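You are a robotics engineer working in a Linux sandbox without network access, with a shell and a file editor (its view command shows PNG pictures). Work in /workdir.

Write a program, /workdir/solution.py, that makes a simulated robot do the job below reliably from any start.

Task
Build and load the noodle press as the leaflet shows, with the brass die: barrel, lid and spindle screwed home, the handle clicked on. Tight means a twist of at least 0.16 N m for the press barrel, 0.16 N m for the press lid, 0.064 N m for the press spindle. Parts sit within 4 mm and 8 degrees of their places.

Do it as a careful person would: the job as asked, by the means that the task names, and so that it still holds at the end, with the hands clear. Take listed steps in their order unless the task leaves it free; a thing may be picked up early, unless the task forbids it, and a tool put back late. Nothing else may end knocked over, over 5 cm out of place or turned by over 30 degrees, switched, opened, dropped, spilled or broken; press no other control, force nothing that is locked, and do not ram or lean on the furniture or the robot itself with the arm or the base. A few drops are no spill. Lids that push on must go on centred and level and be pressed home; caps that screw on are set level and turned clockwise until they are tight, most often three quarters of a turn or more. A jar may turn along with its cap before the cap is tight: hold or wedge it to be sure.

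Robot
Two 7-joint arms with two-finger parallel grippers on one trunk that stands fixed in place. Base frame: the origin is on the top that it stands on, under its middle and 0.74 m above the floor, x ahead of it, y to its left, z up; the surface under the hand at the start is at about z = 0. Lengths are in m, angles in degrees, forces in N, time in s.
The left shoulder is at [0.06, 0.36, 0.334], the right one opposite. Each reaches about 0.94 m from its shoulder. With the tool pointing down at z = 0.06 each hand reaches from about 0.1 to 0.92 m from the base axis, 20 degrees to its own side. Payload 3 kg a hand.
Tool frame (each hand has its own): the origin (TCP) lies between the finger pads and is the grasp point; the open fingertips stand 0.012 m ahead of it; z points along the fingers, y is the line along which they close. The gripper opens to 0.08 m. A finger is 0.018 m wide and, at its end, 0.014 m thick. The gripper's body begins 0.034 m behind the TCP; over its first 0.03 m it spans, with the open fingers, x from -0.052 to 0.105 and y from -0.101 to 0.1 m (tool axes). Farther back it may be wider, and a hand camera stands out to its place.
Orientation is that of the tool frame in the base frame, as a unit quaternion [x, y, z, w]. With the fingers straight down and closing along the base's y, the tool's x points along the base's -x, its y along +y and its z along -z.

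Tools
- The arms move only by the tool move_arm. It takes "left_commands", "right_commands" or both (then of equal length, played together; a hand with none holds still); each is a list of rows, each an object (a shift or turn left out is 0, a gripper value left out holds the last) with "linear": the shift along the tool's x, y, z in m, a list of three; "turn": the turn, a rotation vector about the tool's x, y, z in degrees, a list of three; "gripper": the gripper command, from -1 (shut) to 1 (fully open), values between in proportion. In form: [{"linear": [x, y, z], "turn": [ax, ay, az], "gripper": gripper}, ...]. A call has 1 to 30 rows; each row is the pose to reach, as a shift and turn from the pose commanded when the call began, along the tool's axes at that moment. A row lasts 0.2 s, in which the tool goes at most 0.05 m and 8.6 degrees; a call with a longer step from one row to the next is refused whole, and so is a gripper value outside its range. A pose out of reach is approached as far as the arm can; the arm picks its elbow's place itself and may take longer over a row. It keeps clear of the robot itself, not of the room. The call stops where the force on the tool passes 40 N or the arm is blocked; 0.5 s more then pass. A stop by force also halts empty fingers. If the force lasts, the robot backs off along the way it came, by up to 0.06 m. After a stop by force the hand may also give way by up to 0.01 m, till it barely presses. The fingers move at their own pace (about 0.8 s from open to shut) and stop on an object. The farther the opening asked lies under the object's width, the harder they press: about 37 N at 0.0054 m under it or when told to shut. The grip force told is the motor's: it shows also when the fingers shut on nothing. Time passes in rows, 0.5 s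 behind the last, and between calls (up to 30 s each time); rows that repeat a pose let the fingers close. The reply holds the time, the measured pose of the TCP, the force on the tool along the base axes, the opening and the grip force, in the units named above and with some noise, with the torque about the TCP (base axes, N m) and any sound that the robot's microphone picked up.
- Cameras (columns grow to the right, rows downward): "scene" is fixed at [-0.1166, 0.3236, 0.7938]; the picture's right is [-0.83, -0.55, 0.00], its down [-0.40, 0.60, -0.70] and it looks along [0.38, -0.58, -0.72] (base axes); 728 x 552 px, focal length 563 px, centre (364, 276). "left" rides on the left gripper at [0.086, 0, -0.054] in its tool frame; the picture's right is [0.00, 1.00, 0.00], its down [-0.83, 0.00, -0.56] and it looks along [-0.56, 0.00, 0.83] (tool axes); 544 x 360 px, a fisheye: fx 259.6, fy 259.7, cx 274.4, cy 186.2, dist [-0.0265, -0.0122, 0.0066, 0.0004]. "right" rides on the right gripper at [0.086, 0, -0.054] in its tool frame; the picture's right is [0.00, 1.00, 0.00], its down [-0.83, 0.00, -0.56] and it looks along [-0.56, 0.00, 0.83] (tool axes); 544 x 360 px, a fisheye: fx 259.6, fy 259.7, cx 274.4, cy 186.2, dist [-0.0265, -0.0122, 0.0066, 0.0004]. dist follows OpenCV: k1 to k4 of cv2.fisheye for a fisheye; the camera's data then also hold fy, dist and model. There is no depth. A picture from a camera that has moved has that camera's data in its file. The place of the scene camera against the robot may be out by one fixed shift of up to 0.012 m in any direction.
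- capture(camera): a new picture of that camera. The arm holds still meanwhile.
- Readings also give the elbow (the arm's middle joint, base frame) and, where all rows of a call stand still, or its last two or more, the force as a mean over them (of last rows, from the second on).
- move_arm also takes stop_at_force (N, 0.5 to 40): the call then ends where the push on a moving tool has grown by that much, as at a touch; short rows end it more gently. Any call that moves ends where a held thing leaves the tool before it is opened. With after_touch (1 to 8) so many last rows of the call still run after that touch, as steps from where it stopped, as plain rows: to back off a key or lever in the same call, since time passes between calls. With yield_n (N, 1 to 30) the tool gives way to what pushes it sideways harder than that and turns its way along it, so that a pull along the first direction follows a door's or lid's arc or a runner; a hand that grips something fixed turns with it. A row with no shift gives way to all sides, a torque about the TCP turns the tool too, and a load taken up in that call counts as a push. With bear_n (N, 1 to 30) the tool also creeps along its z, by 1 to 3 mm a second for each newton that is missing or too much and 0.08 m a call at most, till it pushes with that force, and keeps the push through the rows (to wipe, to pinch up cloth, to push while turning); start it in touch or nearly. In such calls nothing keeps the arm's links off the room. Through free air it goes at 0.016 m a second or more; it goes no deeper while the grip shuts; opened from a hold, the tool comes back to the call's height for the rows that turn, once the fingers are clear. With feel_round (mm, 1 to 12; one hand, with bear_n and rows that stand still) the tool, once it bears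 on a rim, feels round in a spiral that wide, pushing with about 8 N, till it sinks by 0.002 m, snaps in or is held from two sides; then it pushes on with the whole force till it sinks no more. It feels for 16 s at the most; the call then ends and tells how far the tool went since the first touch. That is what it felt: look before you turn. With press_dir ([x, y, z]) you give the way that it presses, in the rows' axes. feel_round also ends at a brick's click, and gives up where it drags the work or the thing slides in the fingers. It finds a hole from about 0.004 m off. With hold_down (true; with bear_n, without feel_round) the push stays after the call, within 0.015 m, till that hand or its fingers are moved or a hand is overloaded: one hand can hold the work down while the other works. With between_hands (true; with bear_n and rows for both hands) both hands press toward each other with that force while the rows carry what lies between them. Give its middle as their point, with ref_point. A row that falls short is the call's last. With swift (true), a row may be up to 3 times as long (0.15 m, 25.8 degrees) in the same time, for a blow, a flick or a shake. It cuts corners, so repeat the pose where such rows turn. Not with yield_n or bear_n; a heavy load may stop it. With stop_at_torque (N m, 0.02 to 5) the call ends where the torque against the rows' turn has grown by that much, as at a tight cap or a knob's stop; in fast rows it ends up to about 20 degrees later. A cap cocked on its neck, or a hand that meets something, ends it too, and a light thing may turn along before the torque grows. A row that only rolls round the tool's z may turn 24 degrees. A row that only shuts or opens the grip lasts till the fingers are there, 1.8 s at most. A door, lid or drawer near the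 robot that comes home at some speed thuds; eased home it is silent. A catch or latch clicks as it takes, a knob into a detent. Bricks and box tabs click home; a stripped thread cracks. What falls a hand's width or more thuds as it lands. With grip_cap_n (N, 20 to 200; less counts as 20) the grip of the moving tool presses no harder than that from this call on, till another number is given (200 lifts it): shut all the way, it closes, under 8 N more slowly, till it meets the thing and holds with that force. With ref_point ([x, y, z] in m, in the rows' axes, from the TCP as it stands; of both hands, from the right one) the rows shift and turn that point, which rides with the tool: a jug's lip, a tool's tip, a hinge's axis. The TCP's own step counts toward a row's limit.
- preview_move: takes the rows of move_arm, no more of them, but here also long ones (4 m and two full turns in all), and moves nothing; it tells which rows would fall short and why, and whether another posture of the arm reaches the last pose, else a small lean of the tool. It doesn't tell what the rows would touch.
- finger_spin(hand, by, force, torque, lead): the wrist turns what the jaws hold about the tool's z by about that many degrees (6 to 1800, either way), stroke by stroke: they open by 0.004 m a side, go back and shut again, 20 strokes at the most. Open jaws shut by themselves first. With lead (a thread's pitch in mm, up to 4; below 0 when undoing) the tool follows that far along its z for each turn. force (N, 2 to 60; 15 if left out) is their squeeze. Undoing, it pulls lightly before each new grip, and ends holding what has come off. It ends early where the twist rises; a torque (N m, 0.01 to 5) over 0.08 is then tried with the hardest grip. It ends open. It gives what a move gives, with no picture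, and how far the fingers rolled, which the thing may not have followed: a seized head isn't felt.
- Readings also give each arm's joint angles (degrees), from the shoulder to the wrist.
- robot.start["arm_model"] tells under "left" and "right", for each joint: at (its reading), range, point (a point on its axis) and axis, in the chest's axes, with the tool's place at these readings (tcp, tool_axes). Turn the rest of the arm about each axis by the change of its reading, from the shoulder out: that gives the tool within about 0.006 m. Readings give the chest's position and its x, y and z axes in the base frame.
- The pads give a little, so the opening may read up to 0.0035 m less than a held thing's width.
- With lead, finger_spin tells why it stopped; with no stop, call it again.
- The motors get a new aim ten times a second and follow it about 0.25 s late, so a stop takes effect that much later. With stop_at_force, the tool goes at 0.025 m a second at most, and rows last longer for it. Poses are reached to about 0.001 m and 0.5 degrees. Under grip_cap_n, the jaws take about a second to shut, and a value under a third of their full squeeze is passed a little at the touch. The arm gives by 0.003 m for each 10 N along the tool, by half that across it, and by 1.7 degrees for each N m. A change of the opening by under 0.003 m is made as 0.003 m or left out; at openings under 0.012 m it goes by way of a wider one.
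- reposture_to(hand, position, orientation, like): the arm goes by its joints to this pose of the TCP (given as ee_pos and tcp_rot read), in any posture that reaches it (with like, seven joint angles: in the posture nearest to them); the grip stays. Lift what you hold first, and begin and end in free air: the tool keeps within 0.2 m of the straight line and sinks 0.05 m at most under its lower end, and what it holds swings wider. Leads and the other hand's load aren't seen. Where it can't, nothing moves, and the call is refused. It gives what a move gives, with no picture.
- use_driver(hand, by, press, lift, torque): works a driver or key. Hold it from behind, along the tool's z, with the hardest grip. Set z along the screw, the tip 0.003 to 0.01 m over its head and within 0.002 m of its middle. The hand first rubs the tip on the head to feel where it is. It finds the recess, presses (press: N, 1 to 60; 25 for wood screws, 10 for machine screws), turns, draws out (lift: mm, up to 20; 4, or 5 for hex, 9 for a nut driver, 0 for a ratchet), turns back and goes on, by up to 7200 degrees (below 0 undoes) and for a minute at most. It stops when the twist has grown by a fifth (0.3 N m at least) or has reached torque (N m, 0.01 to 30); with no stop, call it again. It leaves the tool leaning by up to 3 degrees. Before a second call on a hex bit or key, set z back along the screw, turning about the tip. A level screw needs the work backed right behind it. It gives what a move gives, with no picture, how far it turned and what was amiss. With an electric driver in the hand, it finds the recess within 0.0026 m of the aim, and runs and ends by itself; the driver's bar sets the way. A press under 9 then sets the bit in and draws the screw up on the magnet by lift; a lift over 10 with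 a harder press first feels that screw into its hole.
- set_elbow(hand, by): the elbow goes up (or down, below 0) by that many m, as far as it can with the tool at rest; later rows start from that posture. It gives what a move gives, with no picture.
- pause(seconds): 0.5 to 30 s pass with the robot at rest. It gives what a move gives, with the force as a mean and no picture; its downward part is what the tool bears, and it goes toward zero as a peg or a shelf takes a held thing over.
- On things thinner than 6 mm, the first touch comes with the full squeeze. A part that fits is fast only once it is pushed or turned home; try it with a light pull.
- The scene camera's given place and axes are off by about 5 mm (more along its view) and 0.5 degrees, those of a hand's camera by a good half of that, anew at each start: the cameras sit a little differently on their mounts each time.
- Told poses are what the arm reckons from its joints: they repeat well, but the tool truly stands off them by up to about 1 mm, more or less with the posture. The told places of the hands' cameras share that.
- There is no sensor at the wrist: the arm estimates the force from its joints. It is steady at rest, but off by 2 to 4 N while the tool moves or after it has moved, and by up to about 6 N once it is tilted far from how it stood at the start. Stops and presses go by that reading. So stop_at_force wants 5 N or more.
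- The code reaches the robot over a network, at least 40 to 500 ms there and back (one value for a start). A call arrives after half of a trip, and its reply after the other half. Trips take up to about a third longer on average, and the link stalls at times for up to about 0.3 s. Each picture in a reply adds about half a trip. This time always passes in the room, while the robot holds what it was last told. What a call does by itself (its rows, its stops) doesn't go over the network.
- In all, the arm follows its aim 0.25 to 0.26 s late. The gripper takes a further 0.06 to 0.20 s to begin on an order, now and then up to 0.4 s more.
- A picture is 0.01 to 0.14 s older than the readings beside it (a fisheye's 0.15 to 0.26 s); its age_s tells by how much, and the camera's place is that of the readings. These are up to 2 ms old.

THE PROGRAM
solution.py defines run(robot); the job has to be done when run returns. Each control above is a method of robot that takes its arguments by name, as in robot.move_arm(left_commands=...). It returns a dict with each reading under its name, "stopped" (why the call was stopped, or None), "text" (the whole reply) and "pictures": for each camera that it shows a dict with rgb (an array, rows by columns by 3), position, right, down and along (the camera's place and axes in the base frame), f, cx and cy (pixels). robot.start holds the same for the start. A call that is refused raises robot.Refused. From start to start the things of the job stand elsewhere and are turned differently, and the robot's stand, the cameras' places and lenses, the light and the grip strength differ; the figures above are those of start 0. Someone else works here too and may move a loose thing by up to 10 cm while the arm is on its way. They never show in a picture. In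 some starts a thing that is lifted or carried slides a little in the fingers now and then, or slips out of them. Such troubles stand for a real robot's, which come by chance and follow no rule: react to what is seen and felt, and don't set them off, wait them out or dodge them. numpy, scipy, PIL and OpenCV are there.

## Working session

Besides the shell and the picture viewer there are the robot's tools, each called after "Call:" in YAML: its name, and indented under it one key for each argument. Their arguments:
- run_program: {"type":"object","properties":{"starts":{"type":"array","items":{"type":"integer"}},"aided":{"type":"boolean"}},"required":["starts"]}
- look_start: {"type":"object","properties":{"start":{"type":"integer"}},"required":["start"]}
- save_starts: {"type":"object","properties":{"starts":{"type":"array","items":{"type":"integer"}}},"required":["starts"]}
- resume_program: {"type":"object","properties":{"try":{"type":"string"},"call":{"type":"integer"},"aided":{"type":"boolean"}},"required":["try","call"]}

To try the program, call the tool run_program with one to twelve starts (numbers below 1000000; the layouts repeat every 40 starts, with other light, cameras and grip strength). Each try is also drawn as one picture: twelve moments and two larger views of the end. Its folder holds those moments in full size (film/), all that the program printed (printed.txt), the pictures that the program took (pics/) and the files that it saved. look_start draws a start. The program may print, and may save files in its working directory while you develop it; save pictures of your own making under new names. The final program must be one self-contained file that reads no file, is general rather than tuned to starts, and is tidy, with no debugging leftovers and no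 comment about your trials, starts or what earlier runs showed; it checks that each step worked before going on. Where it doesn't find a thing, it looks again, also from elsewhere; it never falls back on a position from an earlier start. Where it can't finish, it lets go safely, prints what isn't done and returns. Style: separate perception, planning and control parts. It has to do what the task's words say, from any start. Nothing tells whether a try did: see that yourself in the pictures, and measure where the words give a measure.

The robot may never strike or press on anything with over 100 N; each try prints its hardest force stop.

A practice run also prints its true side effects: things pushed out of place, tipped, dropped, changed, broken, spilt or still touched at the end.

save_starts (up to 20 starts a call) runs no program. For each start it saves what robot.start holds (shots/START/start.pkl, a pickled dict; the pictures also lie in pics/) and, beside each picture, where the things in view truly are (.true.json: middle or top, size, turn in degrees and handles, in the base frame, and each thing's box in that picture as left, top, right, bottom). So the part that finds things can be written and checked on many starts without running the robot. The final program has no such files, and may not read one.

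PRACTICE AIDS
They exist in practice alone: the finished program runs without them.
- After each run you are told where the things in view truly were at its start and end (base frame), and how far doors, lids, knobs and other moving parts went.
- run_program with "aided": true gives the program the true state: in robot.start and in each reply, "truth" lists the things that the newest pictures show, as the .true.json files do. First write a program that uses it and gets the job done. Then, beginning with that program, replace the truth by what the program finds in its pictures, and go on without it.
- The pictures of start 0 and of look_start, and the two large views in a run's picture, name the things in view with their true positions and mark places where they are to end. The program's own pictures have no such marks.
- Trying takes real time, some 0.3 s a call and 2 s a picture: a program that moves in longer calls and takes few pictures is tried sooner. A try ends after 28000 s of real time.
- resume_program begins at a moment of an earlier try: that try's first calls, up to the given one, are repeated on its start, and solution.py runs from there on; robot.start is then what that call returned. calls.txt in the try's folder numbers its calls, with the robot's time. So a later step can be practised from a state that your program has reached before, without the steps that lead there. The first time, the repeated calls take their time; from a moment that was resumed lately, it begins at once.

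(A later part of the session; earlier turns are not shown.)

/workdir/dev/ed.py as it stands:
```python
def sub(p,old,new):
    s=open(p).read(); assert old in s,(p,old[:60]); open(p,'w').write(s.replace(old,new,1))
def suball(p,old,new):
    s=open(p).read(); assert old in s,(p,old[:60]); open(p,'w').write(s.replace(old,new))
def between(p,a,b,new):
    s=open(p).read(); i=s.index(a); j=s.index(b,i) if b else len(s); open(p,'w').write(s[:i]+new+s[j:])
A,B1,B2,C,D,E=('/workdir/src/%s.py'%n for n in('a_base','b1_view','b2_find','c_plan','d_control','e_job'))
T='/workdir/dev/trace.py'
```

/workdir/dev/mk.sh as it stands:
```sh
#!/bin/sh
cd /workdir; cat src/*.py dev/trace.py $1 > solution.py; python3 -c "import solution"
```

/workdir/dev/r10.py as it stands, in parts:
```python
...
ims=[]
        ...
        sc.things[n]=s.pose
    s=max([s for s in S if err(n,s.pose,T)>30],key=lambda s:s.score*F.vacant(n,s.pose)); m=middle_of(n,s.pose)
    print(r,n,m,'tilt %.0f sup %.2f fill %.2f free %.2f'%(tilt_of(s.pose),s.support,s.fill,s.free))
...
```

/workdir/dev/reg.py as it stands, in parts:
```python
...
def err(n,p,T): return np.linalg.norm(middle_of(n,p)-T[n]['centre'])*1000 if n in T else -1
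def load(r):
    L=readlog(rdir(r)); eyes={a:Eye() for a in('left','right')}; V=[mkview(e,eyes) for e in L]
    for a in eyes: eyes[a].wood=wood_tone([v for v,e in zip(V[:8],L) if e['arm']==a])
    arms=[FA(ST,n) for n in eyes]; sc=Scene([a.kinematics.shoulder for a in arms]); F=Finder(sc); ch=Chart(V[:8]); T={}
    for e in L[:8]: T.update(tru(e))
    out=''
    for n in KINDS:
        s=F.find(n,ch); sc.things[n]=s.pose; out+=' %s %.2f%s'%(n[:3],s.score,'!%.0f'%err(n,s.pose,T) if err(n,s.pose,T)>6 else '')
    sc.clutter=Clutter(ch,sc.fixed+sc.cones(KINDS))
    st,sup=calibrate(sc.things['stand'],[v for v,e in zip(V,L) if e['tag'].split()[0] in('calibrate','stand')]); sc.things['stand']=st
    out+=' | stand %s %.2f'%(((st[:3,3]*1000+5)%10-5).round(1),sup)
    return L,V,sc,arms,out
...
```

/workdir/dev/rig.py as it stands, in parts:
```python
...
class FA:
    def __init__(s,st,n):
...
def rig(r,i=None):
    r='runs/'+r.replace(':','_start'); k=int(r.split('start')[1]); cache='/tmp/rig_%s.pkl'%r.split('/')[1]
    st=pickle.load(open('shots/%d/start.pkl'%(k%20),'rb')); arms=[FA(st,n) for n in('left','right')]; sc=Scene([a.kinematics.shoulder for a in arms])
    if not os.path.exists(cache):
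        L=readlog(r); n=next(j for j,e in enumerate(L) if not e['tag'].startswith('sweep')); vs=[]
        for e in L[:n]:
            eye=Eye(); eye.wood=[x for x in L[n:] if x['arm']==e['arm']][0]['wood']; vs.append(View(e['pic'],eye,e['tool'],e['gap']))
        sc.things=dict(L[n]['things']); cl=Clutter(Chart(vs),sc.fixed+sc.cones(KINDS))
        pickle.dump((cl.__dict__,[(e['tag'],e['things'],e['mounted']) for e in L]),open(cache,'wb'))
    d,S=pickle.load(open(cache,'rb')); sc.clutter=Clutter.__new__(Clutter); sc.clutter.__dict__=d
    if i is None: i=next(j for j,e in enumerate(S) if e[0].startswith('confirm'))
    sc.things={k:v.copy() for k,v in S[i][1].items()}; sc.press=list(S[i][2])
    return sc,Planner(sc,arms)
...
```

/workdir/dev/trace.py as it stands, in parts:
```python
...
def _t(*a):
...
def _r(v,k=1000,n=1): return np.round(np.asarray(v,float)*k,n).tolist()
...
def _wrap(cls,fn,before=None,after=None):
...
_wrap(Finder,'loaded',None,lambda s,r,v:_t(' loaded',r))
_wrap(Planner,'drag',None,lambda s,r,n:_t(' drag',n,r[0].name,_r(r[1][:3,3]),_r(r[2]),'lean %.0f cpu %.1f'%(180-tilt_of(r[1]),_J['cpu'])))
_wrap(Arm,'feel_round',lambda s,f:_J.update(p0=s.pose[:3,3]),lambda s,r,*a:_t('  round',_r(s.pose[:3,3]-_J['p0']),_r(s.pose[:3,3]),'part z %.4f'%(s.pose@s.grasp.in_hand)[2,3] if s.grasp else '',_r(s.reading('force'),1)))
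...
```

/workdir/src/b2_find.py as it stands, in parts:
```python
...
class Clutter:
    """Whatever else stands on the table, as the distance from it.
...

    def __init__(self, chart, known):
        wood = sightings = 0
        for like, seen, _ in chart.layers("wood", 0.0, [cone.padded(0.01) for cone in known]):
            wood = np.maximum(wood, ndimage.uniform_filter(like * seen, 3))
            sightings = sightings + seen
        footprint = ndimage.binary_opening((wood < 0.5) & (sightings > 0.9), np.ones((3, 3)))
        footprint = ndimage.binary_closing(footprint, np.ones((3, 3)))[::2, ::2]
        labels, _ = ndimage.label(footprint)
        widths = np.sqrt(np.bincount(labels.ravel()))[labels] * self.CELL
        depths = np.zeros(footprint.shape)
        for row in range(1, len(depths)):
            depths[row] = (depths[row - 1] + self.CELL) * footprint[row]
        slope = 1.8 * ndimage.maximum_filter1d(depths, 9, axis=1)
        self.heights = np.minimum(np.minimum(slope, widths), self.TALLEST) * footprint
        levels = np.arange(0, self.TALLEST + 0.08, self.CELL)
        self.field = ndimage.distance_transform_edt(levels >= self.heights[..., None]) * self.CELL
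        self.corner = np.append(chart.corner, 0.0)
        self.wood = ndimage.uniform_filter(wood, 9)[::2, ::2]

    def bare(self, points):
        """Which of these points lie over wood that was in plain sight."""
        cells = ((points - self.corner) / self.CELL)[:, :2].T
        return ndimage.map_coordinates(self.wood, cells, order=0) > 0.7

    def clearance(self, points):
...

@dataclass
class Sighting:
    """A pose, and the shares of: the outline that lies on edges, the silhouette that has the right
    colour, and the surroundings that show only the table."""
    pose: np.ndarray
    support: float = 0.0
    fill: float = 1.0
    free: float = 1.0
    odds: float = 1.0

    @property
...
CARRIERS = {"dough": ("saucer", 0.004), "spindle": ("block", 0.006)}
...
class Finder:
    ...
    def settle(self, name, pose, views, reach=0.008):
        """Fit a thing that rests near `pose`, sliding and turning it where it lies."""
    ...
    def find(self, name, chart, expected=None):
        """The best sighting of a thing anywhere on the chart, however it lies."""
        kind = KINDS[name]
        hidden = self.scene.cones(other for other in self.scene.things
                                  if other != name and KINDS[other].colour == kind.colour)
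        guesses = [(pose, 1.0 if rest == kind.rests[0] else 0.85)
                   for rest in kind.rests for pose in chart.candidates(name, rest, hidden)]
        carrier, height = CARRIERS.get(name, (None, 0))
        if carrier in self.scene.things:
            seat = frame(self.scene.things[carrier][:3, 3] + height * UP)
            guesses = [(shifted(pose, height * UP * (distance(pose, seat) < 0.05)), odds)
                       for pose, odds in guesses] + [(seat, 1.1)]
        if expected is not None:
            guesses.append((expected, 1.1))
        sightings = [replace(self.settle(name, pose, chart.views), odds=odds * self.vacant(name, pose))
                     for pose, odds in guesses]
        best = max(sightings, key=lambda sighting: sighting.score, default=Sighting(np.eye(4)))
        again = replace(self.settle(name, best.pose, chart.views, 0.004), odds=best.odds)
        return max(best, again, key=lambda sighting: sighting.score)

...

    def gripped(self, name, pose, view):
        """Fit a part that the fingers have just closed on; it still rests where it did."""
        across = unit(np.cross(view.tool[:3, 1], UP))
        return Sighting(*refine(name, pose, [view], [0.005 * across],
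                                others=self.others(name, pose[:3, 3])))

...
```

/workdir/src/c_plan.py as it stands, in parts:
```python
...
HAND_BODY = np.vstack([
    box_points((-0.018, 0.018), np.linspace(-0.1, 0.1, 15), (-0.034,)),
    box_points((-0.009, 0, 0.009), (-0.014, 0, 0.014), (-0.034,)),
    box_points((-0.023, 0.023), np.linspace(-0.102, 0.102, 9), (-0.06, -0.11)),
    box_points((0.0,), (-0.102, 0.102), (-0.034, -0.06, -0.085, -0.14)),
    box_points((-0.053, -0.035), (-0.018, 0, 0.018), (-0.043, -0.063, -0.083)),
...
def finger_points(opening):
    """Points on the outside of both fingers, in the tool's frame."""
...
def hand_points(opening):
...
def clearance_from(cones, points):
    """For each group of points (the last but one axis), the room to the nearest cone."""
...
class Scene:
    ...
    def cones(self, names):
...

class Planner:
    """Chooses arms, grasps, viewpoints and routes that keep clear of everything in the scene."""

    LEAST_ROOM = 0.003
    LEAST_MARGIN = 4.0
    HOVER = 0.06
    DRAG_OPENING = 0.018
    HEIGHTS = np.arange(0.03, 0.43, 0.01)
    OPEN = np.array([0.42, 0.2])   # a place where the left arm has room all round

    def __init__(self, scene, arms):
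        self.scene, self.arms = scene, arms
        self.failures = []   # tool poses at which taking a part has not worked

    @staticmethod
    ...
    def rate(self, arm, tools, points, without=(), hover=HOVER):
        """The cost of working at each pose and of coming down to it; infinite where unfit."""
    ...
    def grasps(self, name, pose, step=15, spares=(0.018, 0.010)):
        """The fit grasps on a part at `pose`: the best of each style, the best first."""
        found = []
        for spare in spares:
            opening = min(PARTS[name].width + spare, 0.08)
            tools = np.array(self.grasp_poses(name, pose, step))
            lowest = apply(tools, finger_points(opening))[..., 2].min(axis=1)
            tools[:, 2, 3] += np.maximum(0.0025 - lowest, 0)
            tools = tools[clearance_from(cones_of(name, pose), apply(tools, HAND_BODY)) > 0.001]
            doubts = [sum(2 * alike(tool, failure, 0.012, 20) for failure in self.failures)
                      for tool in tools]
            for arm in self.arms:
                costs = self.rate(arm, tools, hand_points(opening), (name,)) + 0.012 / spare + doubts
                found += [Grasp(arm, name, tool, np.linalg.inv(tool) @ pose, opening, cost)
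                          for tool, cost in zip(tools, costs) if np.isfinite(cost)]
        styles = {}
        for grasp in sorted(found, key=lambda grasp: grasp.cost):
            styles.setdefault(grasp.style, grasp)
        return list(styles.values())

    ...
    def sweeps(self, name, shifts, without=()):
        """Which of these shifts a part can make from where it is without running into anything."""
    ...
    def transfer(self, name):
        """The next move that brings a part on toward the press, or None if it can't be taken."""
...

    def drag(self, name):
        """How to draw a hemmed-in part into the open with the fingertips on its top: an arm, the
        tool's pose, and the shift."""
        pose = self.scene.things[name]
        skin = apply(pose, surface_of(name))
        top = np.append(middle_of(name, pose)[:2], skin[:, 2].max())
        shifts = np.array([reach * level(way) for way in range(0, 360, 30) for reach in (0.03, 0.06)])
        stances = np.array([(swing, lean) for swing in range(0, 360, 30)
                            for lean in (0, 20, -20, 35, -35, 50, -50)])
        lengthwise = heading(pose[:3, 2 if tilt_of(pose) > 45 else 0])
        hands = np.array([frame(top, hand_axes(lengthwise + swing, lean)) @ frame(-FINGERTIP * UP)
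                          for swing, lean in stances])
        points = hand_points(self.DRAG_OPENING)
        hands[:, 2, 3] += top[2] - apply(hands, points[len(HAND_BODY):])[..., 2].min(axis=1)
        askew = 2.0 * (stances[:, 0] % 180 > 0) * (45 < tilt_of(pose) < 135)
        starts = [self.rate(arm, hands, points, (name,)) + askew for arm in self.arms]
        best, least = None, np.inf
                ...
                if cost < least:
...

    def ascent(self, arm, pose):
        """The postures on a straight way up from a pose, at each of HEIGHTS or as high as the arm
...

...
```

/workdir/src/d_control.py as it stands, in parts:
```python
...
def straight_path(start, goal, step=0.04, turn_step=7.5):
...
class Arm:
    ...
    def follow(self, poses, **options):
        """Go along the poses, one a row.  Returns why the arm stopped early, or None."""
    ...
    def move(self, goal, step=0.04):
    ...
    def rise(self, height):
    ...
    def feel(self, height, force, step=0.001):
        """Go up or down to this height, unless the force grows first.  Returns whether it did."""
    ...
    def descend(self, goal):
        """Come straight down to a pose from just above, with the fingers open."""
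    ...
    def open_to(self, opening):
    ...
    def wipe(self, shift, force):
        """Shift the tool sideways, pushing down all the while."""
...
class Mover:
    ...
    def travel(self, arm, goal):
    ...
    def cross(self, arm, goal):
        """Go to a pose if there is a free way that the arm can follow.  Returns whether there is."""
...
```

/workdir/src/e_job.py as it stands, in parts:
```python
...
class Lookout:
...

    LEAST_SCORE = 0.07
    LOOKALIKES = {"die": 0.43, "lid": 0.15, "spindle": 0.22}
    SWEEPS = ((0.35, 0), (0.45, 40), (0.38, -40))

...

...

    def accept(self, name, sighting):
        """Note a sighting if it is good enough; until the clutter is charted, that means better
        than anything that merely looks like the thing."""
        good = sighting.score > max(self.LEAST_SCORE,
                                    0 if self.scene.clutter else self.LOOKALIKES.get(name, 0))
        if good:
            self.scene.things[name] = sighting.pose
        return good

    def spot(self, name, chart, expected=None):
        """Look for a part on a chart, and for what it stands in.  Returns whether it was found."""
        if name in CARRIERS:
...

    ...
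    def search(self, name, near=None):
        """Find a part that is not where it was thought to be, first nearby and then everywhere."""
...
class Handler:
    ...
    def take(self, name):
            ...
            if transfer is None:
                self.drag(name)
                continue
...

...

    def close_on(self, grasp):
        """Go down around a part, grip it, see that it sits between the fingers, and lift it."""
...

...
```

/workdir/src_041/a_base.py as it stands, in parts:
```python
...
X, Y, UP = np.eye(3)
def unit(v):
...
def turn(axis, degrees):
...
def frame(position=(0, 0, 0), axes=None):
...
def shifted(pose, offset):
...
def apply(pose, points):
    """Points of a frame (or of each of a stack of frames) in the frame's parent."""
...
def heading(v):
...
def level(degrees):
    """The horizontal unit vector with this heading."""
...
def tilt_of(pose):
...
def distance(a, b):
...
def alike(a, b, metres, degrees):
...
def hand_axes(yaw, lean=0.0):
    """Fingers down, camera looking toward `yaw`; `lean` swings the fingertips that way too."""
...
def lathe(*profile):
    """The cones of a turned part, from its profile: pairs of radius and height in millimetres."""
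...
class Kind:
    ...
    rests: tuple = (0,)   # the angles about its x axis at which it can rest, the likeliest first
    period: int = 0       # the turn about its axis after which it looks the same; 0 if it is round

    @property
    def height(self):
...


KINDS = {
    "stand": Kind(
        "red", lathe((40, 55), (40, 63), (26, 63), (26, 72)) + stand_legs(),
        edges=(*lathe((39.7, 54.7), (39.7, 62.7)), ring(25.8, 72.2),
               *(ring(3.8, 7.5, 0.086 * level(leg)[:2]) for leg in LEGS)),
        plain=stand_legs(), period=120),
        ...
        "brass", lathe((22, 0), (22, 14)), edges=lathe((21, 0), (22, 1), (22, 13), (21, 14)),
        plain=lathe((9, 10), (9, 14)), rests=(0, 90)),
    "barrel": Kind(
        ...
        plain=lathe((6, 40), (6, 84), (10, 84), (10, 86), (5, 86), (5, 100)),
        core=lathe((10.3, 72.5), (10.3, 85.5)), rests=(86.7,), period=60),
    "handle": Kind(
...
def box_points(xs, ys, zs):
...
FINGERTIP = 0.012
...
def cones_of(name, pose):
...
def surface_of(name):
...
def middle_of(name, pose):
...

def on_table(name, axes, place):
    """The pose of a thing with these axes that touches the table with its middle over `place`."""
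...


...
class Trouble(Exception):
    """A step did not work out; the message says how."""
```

```bash
cd /workdir; cat > /tmp/e1.py <<'EOF'
exec(open('/workdir/dev/ed.py').read())
sub(A,'plain=lathe((9, 10), (9, 14)), rests=(0, 90)),','plain=lathe((7, 12), (7, 14)), rests=(0, 90), lookalike=0.33),')
sub(A,'''    period: int = 0       # the turn about its axis after which it looks the same; 0 if it is round
''','''    period: int = 0       # the turn about its axis after which it looks the same; 0 if it is round
    lookalike: float = 0.17   # the score that other things may reach which merely resemble it
''')
sub(A,'rests=(86.7,), period=60),','rests=(86.7,), period=60, lookalike=0.2),')
between(B2,'''        sightings = [replace(self.settle(name, pose, chart.views), odds''','''    def gripped(''','''        sightings = [self.weigh(name, self.settle(name, pose, chart.views), odds)
                     for pose, odds in guesses]
        best = max(sightings, key=lambda sighting: sighting.score, default=Sighting(np.eye(4)))
        again = replace(self.settle(name, best.pose, chart.views, 0.004), odds=best.odds)
        return max(best, again, key=lambda sighting: sighting.score)

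    def weigh(self, name, sighting, odds):
        """Lower the odds of a sighting at the table's outskirts, where something else stands, and
        where it may be a lookalike because the table is not known to have been bare there."""
        foot, carrier = foot_of(name, sighting.pose), CARRIERS.get(name, (None,))[0]
        others = self.scene.cones(other for other in self.scene.things if other not in (name, carrier))
        if foot[0, 0] > 0.64 or abs(foot[0, 1]) > 0.67:
            odds *= 0.4
        if any(cone.clearance(foot) < 0 for cone in self.scene.fixed + others):
            odds *= 0.15
        bare = self.scene.clutter and self.scene.clutter.clearance(foot) > 0
        if not bare and odds * sighting.score < KINDS[name].lookalike:
            odds *= 0.15
        return replace(sighting, odds=odds)

''')
sub(A,'''def on_table(name''','''def foot_of(name, pose):
    """The point just over the table under a thing's middle, as a list of one."""
    return np.array([[*middle_of(name, pose)[:2], 0.003]])


def on_table(name''')
sub(B2,'''    def __init__(self, chart, known):
        wood = sightings = 0
''','''    def __init__(self, chart, known):
        self.chart, self.known = chart, known
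        wood = sightings = 0
''')
sub(B2,'''    def bare(self, points):''','''    def without(self, cones):
        """The clutter that is left when something in it has been recognised."""
        return Clutter(self.chart, self.known + cones)

    def bare(self, points):''')
sub(E,'''    LOOKALIKES = {"die": 0.43, "lid": 0.15, "spindle": 0.22}
''','')
between(E,'''    def accept(self, name, sighting):''','''    def spot(''','''    def accept(self, name, sighting):
        """Note a sighting if it is good enough."""
        if sighting.score < self.LEAST_SCORE:
            return False
        self.scene.things[name] = sighting.pose
        clutter = self.scene.clutter
        if clutter and clutter.clearance(foot_of(name, sighting.pose)) < 0:
            self.scene.clutter = clutter.without(cones_of(name, sighting.pose))
        return True

''')
EOF
python3 /tmp/e1.py; sed -i "s/s.score\*F.vacant(n,s.pose)/raw(F,n,s)/" dev/r9.py dev/r10.py; cat >> /tmp/x <<'EOF'
EOF
python3 - <<'EOF'
s=open('/workdir/dev/reg.py').read()
s=s.replace("def load(r):","def raw(F,n,s):\n    import dataclasses; k=KINDS[n]; KINDS[n]=dataclasses.replace(k,lookalike=0); x=F.weigh(n,s,1.0).score; KINDS[n]=k; return x\ndef load(r):")
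open('/workdir/dev/reg.py','w').write(s)
s=open('/workdir/dev/rig.py').read()
s=s.replace("pickle.dump((cl.__dict__,","cl.chart=cl.known=None; pickle.dump((cl.__dict__,")
open('/workdir/dev/rig.py','w').write(s)
EOF
R="028:0 030:1 041:2 030:3 041:4 041:5 041:6 032:7 041:8 032:9 041:10 044:11 044:12 044:14 044:15 032:19"; (python3 dev/r9.py 0 2 $R > /tmp/o0 & python3 dev/r9.py 1 2 $R > /tmp/o1; wait); cat /tmp/o0 /tmp/o1 | sed 's/![6-9]//g; s/ r[0-9]//g'
```

```text
028:0   st 0.47 |sau 0.36/0.10 |blo 0.52/0.00 |die 0.49/0.25 |bar 0.29/0.07 |dou 0.37/0.06 |pis 0.44/0.00 |lid 0.55/0.08 |spi 0.40/0.16 |han 0.55/0.09 20s
041:2   st 0.42 |sau 0.45/0.14 |blo 0.43/0.00 |die 0.53/0.26 |bar 0.35/0.08 |dou 0.38/0.11 |pis 0.55/0.00 |lid 0.53/0.10 |spi 0.40/0.15 |han 0.64/0.08 19s
041:4   st 0.54 |sau 0.66/0.15 |blo 0.58/0.00 |die 0.68/0.30 |bar 0.48/0.08 |dou 0.55/0.04 |pis 0.73/0.00 |lid 0.60/0.11 |spi 0.42/0.05 |han 0.65/0.11 19s
041:6   st 0.46 |sau 0.63/0.11 |blo 0.43/0.00 |die 0.63/0.21 |bar 0.31/0.08 |dou 0.47/0.04 |pis 0.53/0.00 |lid 0.56/0.09 |spi 0.46/0.02 |han 0.48/0.06 19s
041:8   st 0.35 |sau 0.67/0.12 |blo 0.56/0.00 |die 0.66/0.28 |bar 0.33/0.07 |dou 0.53/0.04 |pis 0.59/0.00 |lid 0.53/0.09 |spi 0.46/0.20 |han 0.66/0.09 19s
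041:10  st 0.35 |sau 0.58/0.13 |blo 0.28/0.00 |die 0.51/0.09 |bar 0.30/0.13 |dou 0.51/0.02 |pis 0.45/0.00 |lid 0.25/0.14 |spi 0.27/0.07 |han 0.43/0.05 r- 19s
044:12  st 0.43 |sau 0.67/0.12 |blo 0.39/0.00 |die 0.56/0.10 |bar 0.42/0.05 |dou 0.50/0.08 |pis 0.46/0.00 |lid 0.43/0.12 |spi 0.36/0.13 |han 0.54/0.09 20s
044:15  st 0.40 |sau 0.82/0.13 |blo 0.57/0.00 |die 0.71/0.08 |bar 0.41/0.10 |dou 0.47/0.08 |pis 0.67/0.00 |lid 0.67/0.13 |spi 0.55/0.14 |han 0.71/0.11 19s
030:1   st 0.51 |sau 0.65/0.10 |blo 0.47/0.00 |die 0.69/0.09 |bar 0.38/0.09 |dou 0.46/0.04 |pis 0.60/0.00 |lid 0.49/0.08 |spi 0.38/0.08 |han 0.56/0.10 21s
030:3   st 0.44 |sau 0.63/0.12 |blo 0.49/0.00 |die 0.67/0.13 |bar 0.38/0.08 |dou 0.60/0.09 |pis 0.67/0.00 |lid 0.42/0.11 |spi 0.47/0.27 |han 0.61/0.10 21s
041:5   st 0.45 |sau 0.69/0.09 |blo 0.46/0.00 |die 0.62/0.20 |bar 0.35/0.09 |dou 0.60/0.04 |pis 0.53/0.00 |lid 0.50/0.08 |spi 0.38/0.01 |han 0.47/0.08 19s
032:7   st 0.40 |sau 0.53/0.13 |blo 0.41/0.00 |die 0.63/0.08 |bar 0.27/0.12 |dou 0.51/0.06 |pis 0.51/0.00 |lid 0.43/0.08 |spi 0.50/0.10 |han 0.60/0.10 20s
032:9   st 0.46 |sau 0.57/0.15 |blo 0.34/0.00 |die 0.63/0.09 |bar 0.22/0.11 |dou 0.34/0.05 |pis 0.40/0.00 |lid 0.51/0.15 |spi 0.40/0.07 |han 0.30/0.06 20s
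044:11  st 0.43 |sau 0.55/0.11 |blo 0.54/0.00 |die 0.70/0.11 |bar 0.32/0.07 |dou 0.52/0.04 |pis 0.56/0.00 |lid 0.56/0.13 |spi 0.47/0.11 |han 0.64/0.08 20s
044:14  st 0.50 |sau 0.55/0.15 |blo 0.51/0.00 |die 0.66/0.27 |bar 0.34/0.09 |dou 0.41/0.05 |pis 0.74/0.00 |lid 0.59/0.10 |spi 0.41/0.12 |han 0.60/0.08 18s
032:19  st 0.36 |sau 0.77/0.13 |blo 0.51/0.00 |die 0.68/0.08 |bar 0.36/0.08 |dou 0.40/0.10 |pis 0.71/0.00 |lid 0.58/0.04 |spi 0.47/0.13 |han 0.56/0.08 18s
```

```bash
cd /workdir; cat > /tmp/e1.py <<'EOF'
exec(open('/workdir/dev/ed.py').read())
sub(B2,'''            guesses = [(shifted(pose, height * UP * (distance(pose, seat) < 0.05)), odds)
''','''            guesses = [(shifted(pose, height * UP * (distance(pose, seat) < 0.05)), 0.8 * odds)
''')
sub(C,'''class Planner:''','''@dataclass
class Shove:
    """A shift of a part along the table, with the fingertips behind it or on its top."""
    arm: object
    tool: np.ndarray
    shift: np.ndarray
    on_top: bool


class Planner:''')
between(C,'''    def drag(self, name):''','''    def ascent(''','''    def shoves(self, name, shift):
        """Yields each arm's best way to give a part this shift, with its cost."""
        pose, way = self.scene.things[name], unit(shift)
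        skin, points = apply(pose, surface_of(name)), hand_points(self.SHOVE_OPENING)
        top = np.append(middle_of(name, pose)[:2], skin[:, 2].max())
        swings, leans = box_points(range(0, 360, 30), (0, 20, -20, 35, -35, 50, -50), (0,))[:, :2].T
        above = np.array([frame(top, hand_axes(heading(way) + swing, lean)) @ frame(-FINGERTIP * UP)
                          for swing, lean in zip(swings, leans)])
        above[:, 2, 3] += top[2] - apply(above, points[len(HAND_BODY):])[..., 2].min(axis=1)
        low = apply(above, points) - 0.6 * top[2] * UP
        front = np.where(low[..., 2] < top[2] + 0.004, low @ way, -np.inf).max(axis=1)
        behind = shifted(above, np.outer((skin @ way).min() - front - 0.008, way) - 0.6 * top[2] * UP)
        askew = 0.7 * (swings % 180 > 0) + 0.8 * (swings % 90 > 0)
        tools = np.concatenate([behind, above])
        doubts = np.concatenate([askew, askew + (4 if 45 < tilt_of(pose) < 135 else 1.5)])
        for arm in self.arms:
            costs = doubts + sum(self.rate(arm, shifted(tools, share * shift), points, (name,))
                                 for share in (0, 0.5, 1)) / 1.5
            best = np.argmin(costs)
            yield costs[best], Shove(arm, tools[best], shift, best >= len(behind))

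    def shove(self, name):
        """How to get a hemmed-in part into the open, in a way that has not been tried here."""
        pose = self.scene.things[name]
        lengthwise = heading(pose[:3, 2 if tilt_of(pose) > 45 else 0])
        shifts = np.array([reach * level(lengthwise + swing)
                           for swing in range(0, 360, 30) for reach in (0.035, 0.065, 0.1)])
        shifts = shifts[self.sweeps(name, shifts)]
        attempts = [frame(pose[:3, 3], turn(UP, heading(shift))) for shift in shifts]
        outlooks = []
        for shift, attempt in zip(shifts, attempts):
            after = shifted(pose, shift)
            room = self.scene.clearance(apply(after, surface_of(name)), (name,))
            grasps = self.grasps(name, after, spares=(0.018,))
            outlooks.append((grasps[0].cost if grasps else 10) - 30 * min(room, 0.05)
                            + 2 * self.doubt(attempt))
        best, least = None, np.inf
        for index in np.argsort(outlooks):
            if outlooks[index] + 2 < least:
                for cost, shove in self.shoves(name, shifts[index]):
                    if outlooks[index] + cost < least:
                        best, least = (shove, attempts[index]), outlooks[index] + cost
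        if best is None:
            raise Trouble(f"the {name} can't be taken where it lies")
        self.failures.append(best[1])
        return best[0]

''')
sub(C,'''            doubts = [sum(2 * alike(tool, failure, 0.012, 20) for failure in self.failures)
                      for tool in tools]
''','''            doubts = [self.doubt(tool) for tool in tools]
''')
sub(C,'''        self.failures = []   # tool poses at which taking a part has not worked
''','''        self.failures = []   # poses at which taking or shoving a part has not worked

    def doubt(self, pose):
        return sum(2 * alike(pose, failure, 0.012, 20) for failure in self.failures)
''')
suball(C,'DRAG_OPENING','SHOVE_OPENING'); suball(E,'DRAG_OPENING','SHOVE_OPENING')
sub(E,'self.drag(name)','self.shove(name)')
between(E,'''    def drag(self, name):''','''    def close_on(''','''    def shove(self, name):
        """Shift a part that the fingers can't get around out into the open."""
        shove = self.planner.shove(name)
        arm, tool, place = shove.arm, shove.tool, middle_of(name, self.scene.things[name])
        self.mover.travel(arm, shifted(tool, Planner.HOVER * UP))
        arm.open_to(Planner.SHOVE_OPENING)
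        if shove.on_top:
            arm.move(shifted(tool, 0.012 * UP), 0.02)
            if arm.feel(tool[2, 3] - 0.012, 5):
                arm.wipe(shove.shift, 4)
        else:
            arm.descend(tool)
            arm.follow(straight_path(tool, shifted(tool, shove.shift), 0.005), stop_at_force=12)
            arm.move(shifted(arm.aim, -0.005 * unit(shove.shift)))
        arm.rise(Planner.HOVER)
        self.lookout.search(name, place + shove.shift)

''')
s=open(T).read()
i=s.index("_wrap(Planner,'drag'"); j=s.index('\n',i)
s=s[:i]+"_wrap(Planner,'shove',None,lambda s,r,n:_t(' shove',n,r.arm.name,'top' if r.on_top else 'push',_r(r.tool[:3,3]),_r(r.shift),'lean %.0f swing %.0f cpu %.1f'%(180-tilt_of(r.tool),heading(np.cross(r.tool[:3,1],UP))-heading(r.shift),_J['cpu'])))"+s[j:]
open(T,'w').write(s)
EOF
python3 /tmp/e1.py; cat dev/r7.py; cat dev/sum.sh
```

```text
"""offline: random moves of each part; is there a transfer (or drag) and are the routes free?"""
from rig import *
rng=np.random.default_rng(int(sys.argv[1])); N=int(sys.argv[2]); tot=bad=0
def at(arm,pose): arm.aim=pose; arm.joints=arm.kinematics.posture(pose)
def way(P,arm,goal):
    if P.route(arm,goal) is not None: at(arm,goal); return ''
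    s=P.staging(arm,arm.aim); out='s' if P.route(arm,s) is not None else 'C'
    at(arm,P.staging(arm,goal)); ok=P.route(arm,goal) is not None; at(arm,goal)
    return out if ok else 'X'
for r in sys.argv[3:]:
    sc,P=rig(r); line=''
    for n in PARTS:
        p0=sc.things[n].copy(); car=CARRIERS.get(n,(None,))[0]; c0=sc.things.get(car)
        for k in range(N+1):
            for _ in range(30):
                d=rng.uniform(.04,.1)*level(rng.uniform(0,360))*(k>0); p=shifted(p0,d)
                if car: sc.things[car]=shifted(c0,d)
                pts=np.vstack([apply(p,surface_of(n))]+([apply(sc.things[car],surface_of(car))] if car else []))
                if k==0 or (sc.clearance(pts[None],(n,car))[0]>.012 and middle_of(n,p)[0]>.02): break
            else: continue
            sc.things[n]=p; t=time.time(); tot+=1
            for a in P.arms: a.grasp=None; a.gap=.08; at(a,Mover.home(a))
            x=P.transfer(n); res=''
            if x is None:
                try: a,tool,sh=P.drag(n); res='drag'+way(P,a,shifted(tool,.06*UP))
                except Trouble: res='FAIL'
            else:
                a=x.grasp.arm; res=way(P,a,shifted(x.grasp.tool,.06*UP)); at(a,shifted(x.grasp.tool,.04*UP)); a.grasp=x.grasp; a.gap=PARTS[n].width
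                w=way(P,a,shifted(x.goal,((PARTS[n].rim-PARTS[n].seat+.02) if x.to_press else .04)*UP)@np.linalg.inv(x.grasp.in_hand))
                res+=('/'+w if w else '')+('' if x.to_press else ' table')+(' c%.1f'%x.grasp.cost if x.grasp.cost>4 else '')
            if res: line+=' %s%s(%.2f,%.2f):%s'%(n[:3],'*'*(k==0),*middle_of(n,p)[:2],res)
            bad+='X' in res or 'FAIL' in res
        if car: sc.things[car]=c0
        sc.things[n]=sc.on_axis(PARTS[n].home); sc.press.append(n)
    print(r,line,flush=True)
print(tot,bad)
#!/bin/sh
# sum.sh 041 : troubles and oddities of all starts of a run
for d in /workdir/runs/$1_start*; do echo "== $(basename $d) $(tail -1 $d/trace.txt | cut -c1-7)"; cut -c1-${W:-150} $d/trace.txt | awk '
/FIT/{if(n>1)print "   ("name": "n" set-in tries)"; name=$3; n=0}
/ feel .* part z/{if(name!="spindle")n++}
/ orbit /{n++}
/TROUBLE|CLIMB|RECOVER|NONE| drag |REFUSED|table \[|False err|spin .* False|thud|crack|left the tool/{print}
/ slide /{if($4<0.15 || $8>2.5)print}
END{if(n>1)print "   ("name": "n" set-in tries)"}'; done
```

```bash
cd /workdir; sed -i 's/| drag |/| shove |no cross|/; s/|spin .\* False//' dev/sum.sh; python3 - <<'EOF'
s=open('/workdir/dev/r7.py').read()
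s=s.replace("""                try: a,tool,sh=P.drag(n); res='drag'+way(P,a,shifted(tool,.06*UP))
""","""                try:
                    for _ in range(4):
                        v=P.shove(n); res+=('top' if v.on_top else 'push')+'%.0f'%(np.linalg.norm(v.shift)*1000)+way(P,v.arm,shifted(v.tool,.06*UP))+','
                        sc.things[n]=shifted(sc.things[n],v.shift)
                        if P.transfer(n): break
                    else: res+='FAIL'
                    P.failures.clear(); res+='%.0fs'%(time.time()-t)
""")
open('/workdir/dev/r7.py','w').write(s)
EOF
cat > /tmp/t.py <<'EOF'
import sys; sys.path.insert(0,'dev')
from rig import *
sc,P=rig('044:14',32); p=sc.things['barrel']; print(middle_of('barrel',p),p[:3,2])
for k in range(4):
    t=time.time(); v=P.shove('barrel'); print(v.arm.name,v.on_top,v.tool[:3,3],v.shift,'lean %.0f'%(180-tilt_of(v.tool)),heading(np.cross(v.tool[:3,1],UP))-heading(v.shift),time.time()-t)
    sc.things['barrel']=shifted(p,v.shift); print('   ->',P.transfer('barrel') is not None); sc.things['barrel']=p
EOF
python3 /tmp/t.py; (python3 dev/r7.py 1 6 032:7 041:11 041:2 041:4 044:15 041:10 > /tmp/o0 & python3 dev/r7.py 2 6 041:5 041:6 041:8 044:12 044:14 032:19 > /tmp/o1; wait); cat /tmp/o0 /tmp/o1 | cut -c1-700
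```

```text
[ 0.1793 -0.3045  0.0277] [ 0.3668 -0.9291 -0.0471]
left True [ 0.1857 -0.302   0.0738] [0.093  0.0367 0.    ] lean 35 0.0 5.0273964405059814
   -> True
right False [ 0.0563 -0.1951  0.0381] [ 0.0274 -0.0218  0.    ] lean 50 90.0 4.7633795738220215
   -> False
left True [ 0.1857 -0.302   0.0738] [0.093  0.0367 0.    ] lean 35 0.0 4.75731348991394
   -> True
left True [ 0.1861 -0.3055  0.0738] [ 0.0346 -0.0051  0.    ] lean 35 180.0 4.137101411819458
   -> False
032:7  die(0.30,0.16):FAIL bar*(0.42,0.09): c4.9 han(0.30,-0.08): c5.0
041:11  bar(0.37,0.14):push100,11s bar(0.39,0.15): c4.3 bar(0.36,0.15):push65,11s bar(0.39,0.15): c6.8 pis(0.10,0.00): c4.4 lid(0.07,-0.07): c4.0 han*(0.12,-0.20): c4.8 han(0.07,-0.21):top100,3s
041:2  bar(0.37,-0.01): c5.1
041:4 
044:15  pis(0.17,0.23):FAIL pis(0.16,0.25): c6.7
041:10  bar(0.21,0.23):push100,2s
294 2
041:5  han(0.56,-0.42):push100,4s
041:6  die(0.34,-0.15):top35,9s die(0.33,-0.15):top35,8s bar(0.49,-0.11):top100,5s bar(0.46,0.05): c4.2 han(0.07,-0.11):top100,7s han(0.09,-0.19):top65,6s
041:8  die(0.34,-0.21):top65,8s die(0.33,-0.19):top35,5s han*(0.20,-0.57): c4.6 han(0.11,-0.58): c5.5 han(0.21,-0.53):push100,6s han(0.22,-0.52):push100,7s
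044:12  die(0.11,0.22): c4.3 die(0.04,0.18):X die(0.18,0.12):FAIL pis(0.11,-0.03): c4.1
044:14  bar*(0.15,-0.21): table bar(0.10,-0.16): table bar(0.19,-0.15): table bar(0.21,-0.26):top100,2s bar(0.16,-0.16): c5.0
032:19  bar*(0.28,0.27):push35,8s bar(0.33,0.28):push65,12s han(0.12,0.03): c4.1 han(0.10,0.06):push65,7s
294 2
```

```bash
cd /workdir; cat > /tmp/e1.py <<'EOF'
exec(open('/workdir/dev/ed.py').read())
between(C,'''        above[:, 2, 3] += top[2] - apply(above''','''        for arm in self.arms:
            costs = doubts''','''        fingers = apply(above, finger_points(self.SHOVE_OPENING))
        above[:, 2, 3] += top[2] - fingers[..., 2].min(axis=1)
        backward = (skin @ way).min() - (fingers @ way).max(axis=1) - 0.006
        behind = shifted(above, np.outer(backward, way) - 0.6 * top[2] * UP)
        askew = 0.7 * (swings % 180 > 0) + 0.8 * (swings % 90 > 0)
        in_the_way = clearance_from(cones_of(name, pose), apply(behind, points)) < 0.003
        rolls = 45 < tilt_of(pose) < 135 and abs(way @ pose[:3, 2]) < 0.95
        tools = np.concatenate([behind, above])
        doubts = np.concatenate([np.where(in_the_way, np.inf, askew), askew + (9 if rolls else 2)])
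''')
EOF
python3 /tmp/e1.py; python3 /tmp/t.py; dev/mk.sh
```

```text
[ 0.1793 -0.3045  0.0277] [ 0.3668 -0.9291 -0.0471]
left True [ 0.1878 -0.3011  0.0734] [-0.0367  0.093   0.    ] lean 50 -90.00000000000003 4.82729959487915
   -> False
left True [ 0.1857 -0.302   0.0738] [0.093  0.0367 0.    ] lean 35 0.0 4.838401556015015
   -> True
left True [ 0.1878 -0.3011  0.0734] [-0.0367  0.093   0.    ] lean 50 -90.00000000000003 4.800206661224365
   -> False
left True [ 0.1857 -0.302   0.0738] [0.093  0.0367 0.    ] lean 35 0.0 4.780157804489136
   -> True
```

Call:
run_program:
  starts: [14,15,12,11,13,16]
  aided: true

```text
start 14: the program ran to its end; ended at 1005 s after 418 calls; force stops 0; side effects: none; picture: runs/045_start14/film.png
truly, at the start (base frame, m): brass vermicelli die middle [0.231, 0.144, 0.007], turned -165.0 degrees; rice dough roll middle [0.393, 0.082, 0.034], turned 100.0 degrees; press piston middle [0.289, -0.523, 0.012], turned -107.0 degrees; press barrel middle [0.147, -0.207, 0.027], turned -88.0 degrees; press lid middle [0.421, -0.428, 0.019], turned 109.0 degrees; press spindle middle [0.319, -0.388, 0.056], turned -113.0 degrees; press handle middle [0.559, -0.545, 0.012], turned 170.0 degrees; leaflet middle [0.615, -0.077, 0.133], turned -98.0 degrees; spindle block middle [0.319, -0.388, 0.015], turned 67.0 degrees; dough saucer middle [0.393, 0.082, 0.007], turned 100.0 degrees; steel ribbon die middle [0.26, 0.03, 0.007], turned -90.0 degrees
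truly, at the end (base frame, m): press lid middle [0.31, -0.21, 0.162], turned 137.0 degrees; press spindle middle [0.31, -0.21, 0.217], turned -60.0 degrees; press handle middle [0.31, -0.21, 0.264], turned -90.0 degrees
Trying again, as the barrel slipped out of the fingers.
The press is built and loaded.

start 15: the program ran to its end; ended at 1005 s after 363 calls; force stops 0; side effects: none; picture: runs/045_start15/film.png
truly, at the start (base frame, m): brass vermicelli die middle [0.125, 0.023, 0.007], turned 148.0 degrees; rice dough roll middle [0.453, 0.453, 0.034], turned 83.0 degrees; press piston middle [0.146, 0.159, 0.012], turned 67.0 degrees; press barrel middle [0.347, 0.148, 0.027], turned 46.0 degrees; press lid middle [0.272, -0.209, 0.019], turned -61.0 degrees; press spindle middle [0.342, -0.002, 0.056], turned -94.0 degrees; press handle middle [0.377, -0.173, 0.012], turned 73.0 degrees; leaflet middle [0.566, 0.125, 0.133], turned -89.0 degrees; dough saucer middle [0.453, 0.453, 0.007], turned 83.0 degrees; spindle block middle [0.342, -0.002, 0.015], turned 86.0 degrees
truly, at the end (base frame, m): press barrel middle [0.26, 0.19, 0.108], turned 0.0 degrees; press lid middle [0.26, 0.19, 0.162], turned 28.0 degrees; press spindle middle [0.26, 0.19, 0.217], turned -30.0 degrees; press handle middle [0.26, 0.19, 0.264], turned 90.0 degrees
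The press is built and loaded.

start 12: the program ran to its end; ended at 961 s after 329 calls; force stops 1, the hardest at 40 N; side effects: none; picture: runs/045_start12/film.png
truly, at the start (base frame, m): brass vermicelli die middle [0.111, 0.122, 0.007], turned -94.0 degrees; rice dough roll middle [0.278, 0.477, 0.034], turned 82.0 degrees; press piston middle [0.119, -0.113, 0.012], turned -5.0 degrees; press barrel middle [0.382, 0.227, 0.027], turned -20.0 degrees; press lid middle [0.332, -0.003, 0.019], turned -162.0 degrees; press spindle middle [0.228, -0.061, 0.056], turned -55.0 degrees; press handle middle [0.347, -0.157, 0.012], turned -96.0 degrees; leaflet middle [0.551, 0.188, 0.133], turned -90.0 degrees
truly, at the end (base frame, m): press piston middle [0.21, 0.14, 0.153], turned 146.0 degrees; press barrel middle [0.21, 0.14, 0.108], turned 30.0 degrees; press lid middle [0.21, 0.14, 0.162], turned -118.0 degrees; press spindle middle [0.21, 0.14, 0.217], turned 113.0 degrees; press handle middle [0.21, 0.14, 0.264], turned -89.0 degrees; brass flame ring middle [0.175, 0.89, 0.008], turned -90.0 degrees
The press is built and loaded.

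start 11: the program ran to its end; ended at 890 s after 342 calls; force stops 0; side effects: none; picture: runs/045_start11/film.png
truly, at the start (base frame, m): brass vermicelli die middle [0.324, -0.09, 0.007], turned 17.0 degrees; rice dough roll middle [0.294, 0.38, 0.034], turned 98.0 degrees; press piston middle [0.175, 0.058, 0.012], turned -28.0 degrees; press barrel middle [0.36, 0.194, 0.027], turned -33.0 degrees; press lid middle [0.125, -0.077, 0.019], turned 109.0 degrees; press spindle middle [0.426, -0.134, 0.056], turned -92.0 degrees; press handle middle [0.116, -0.2, 0.012], turned -162.0 degrees; leaflet middle [0.606, 0.031, 0.133], turned -86.0 degrees; spindle block middle [0.426, -0.134, 0.015], turned 88.0 degrees; steel ribbon die middle [0.26, 0.28, 0.007], turned -90.0 degrees
truly, at the end (base frame, m): press barrel middle [0.31, 0.04, 0.108], turned 30.0 degrees; press lid middle [0.31, 0.04, 0.162], turned -161.0 degrees; press spindle middle [0.31, 0.04, 0.217], turned 30.0 degrees; press handle middle [0.31, 0.04, 0.264], turned 90.0 degrees
The press is built and loaded.

start 13: the program ran to its end; ended at 824 s after 332 calls; force stops 0; side effects: none; picture: runs/045_start13/film.png
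truly, at the start (base frame, m): brass vermicelli die middle [0.286, 0.091, 0.007], turned 99.0 degrees; rice dough roll middle [0.394, 0.238, 0.034], turned 93.0 degrees; press piston middle [0.442, 0.075, 0.012], turned 166.0 degrees; press barrel middle [0.411, -0.113, 0.027], turned 33.0 degrees; press lid middle [0.224, -0.275, 0.019], turned -35.0 degrees; press spindle middle [0.442, -0.246, 0.056], turned -66.0 degrees; press handle middle [0.249, -0.407, 0.012], turned 57.0 degrees; leaflet middle [0.656, -0.12, 0.133], turned -95.0 degrees; spindle block middle [0.442, -0.246, 0.015], turned 114.0 degrees
truly, at the end (base frame, m): press barrel middle [0.31, -0.06, 0.108], turned -159.0 degrees; press lid middle [0.31, -0.06, 0.162], turned -21.0 degrees; press spindle middle [0.31, -0.06, 0.217], turned 15.0 degrees; press handle middle [0.31, -0.06, 0.264], turned 90.0 degrees
The press is built and loaded.

start 16: the program ran to its end; ended at 674 s after 379 calls; force stops 0; side effects: none; picture: runs/045_start16/film.png
truly, at the start (base frame, m): brass vermicelli die middle [0.377, 0.02, 0.007], turned 128.0 degrees; rice dough roll middle [0.336, 0.235, 0.034], turned 76.0 degrees; press piston middle [0.195, -0.19, 0.012], turned -71.0 degrees; press barrel middle [0.457, -0.095, 0.027], turned 57.0 degrees; press lid middle [0.376, -0.21, 0.019], turned 114.0 degrees; press spindle middle [0.309, -0.33, 0.056], turned -114.0 degrees; press handle middle [0.428, -0.465, 0.012], turned 157.0 degrees; leaflet middle [0.63, -0.101, 0.133], turned -89.0 degrees; spindle block middle [0.309, -0.33, 0.015], turned 66.0 degrees
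truly, at the end (base frame, m): brass vermicelli die middle [0.31, -0.11, 0.074], turned 112.0 degrees; rice dough roll middle [0.336, 0.235, 0.034], turned 76.0 degrees; press piston middle [0.195, -0.19, 0.012], turned -71.0 degrees; press barrel middle [0.443, -0.078, 0.027], turned 143.0 degrees; press lid middle [0.376, -0.21, 0.019], turned 114.0 degrees; press spindle middle [0.309, -0.33, 0.056], turned -114.0 degrees; press handle middle [0.428, -0.465, 0.012], turned 157.0 degrees
Trying again, as there is no free way for the left arm.
Trying again, as there is no free way for the left arm.
Trying again, as there is no free way for the left arm.
Trying again, as there is no free way for the left arm.
Trying again, as there is no free way for the left arm.
Trying again, as there is no free way for the left arm.
Trying again, as there is no free way for the left arm.
Trying again, as there is no free way for the left arm.
Trying again, as there is no free way for the left arm.
Stopped, as the barrel could not be fitted.
Not fitted: barrel, dough, piston, lid, spindle, handle.
```

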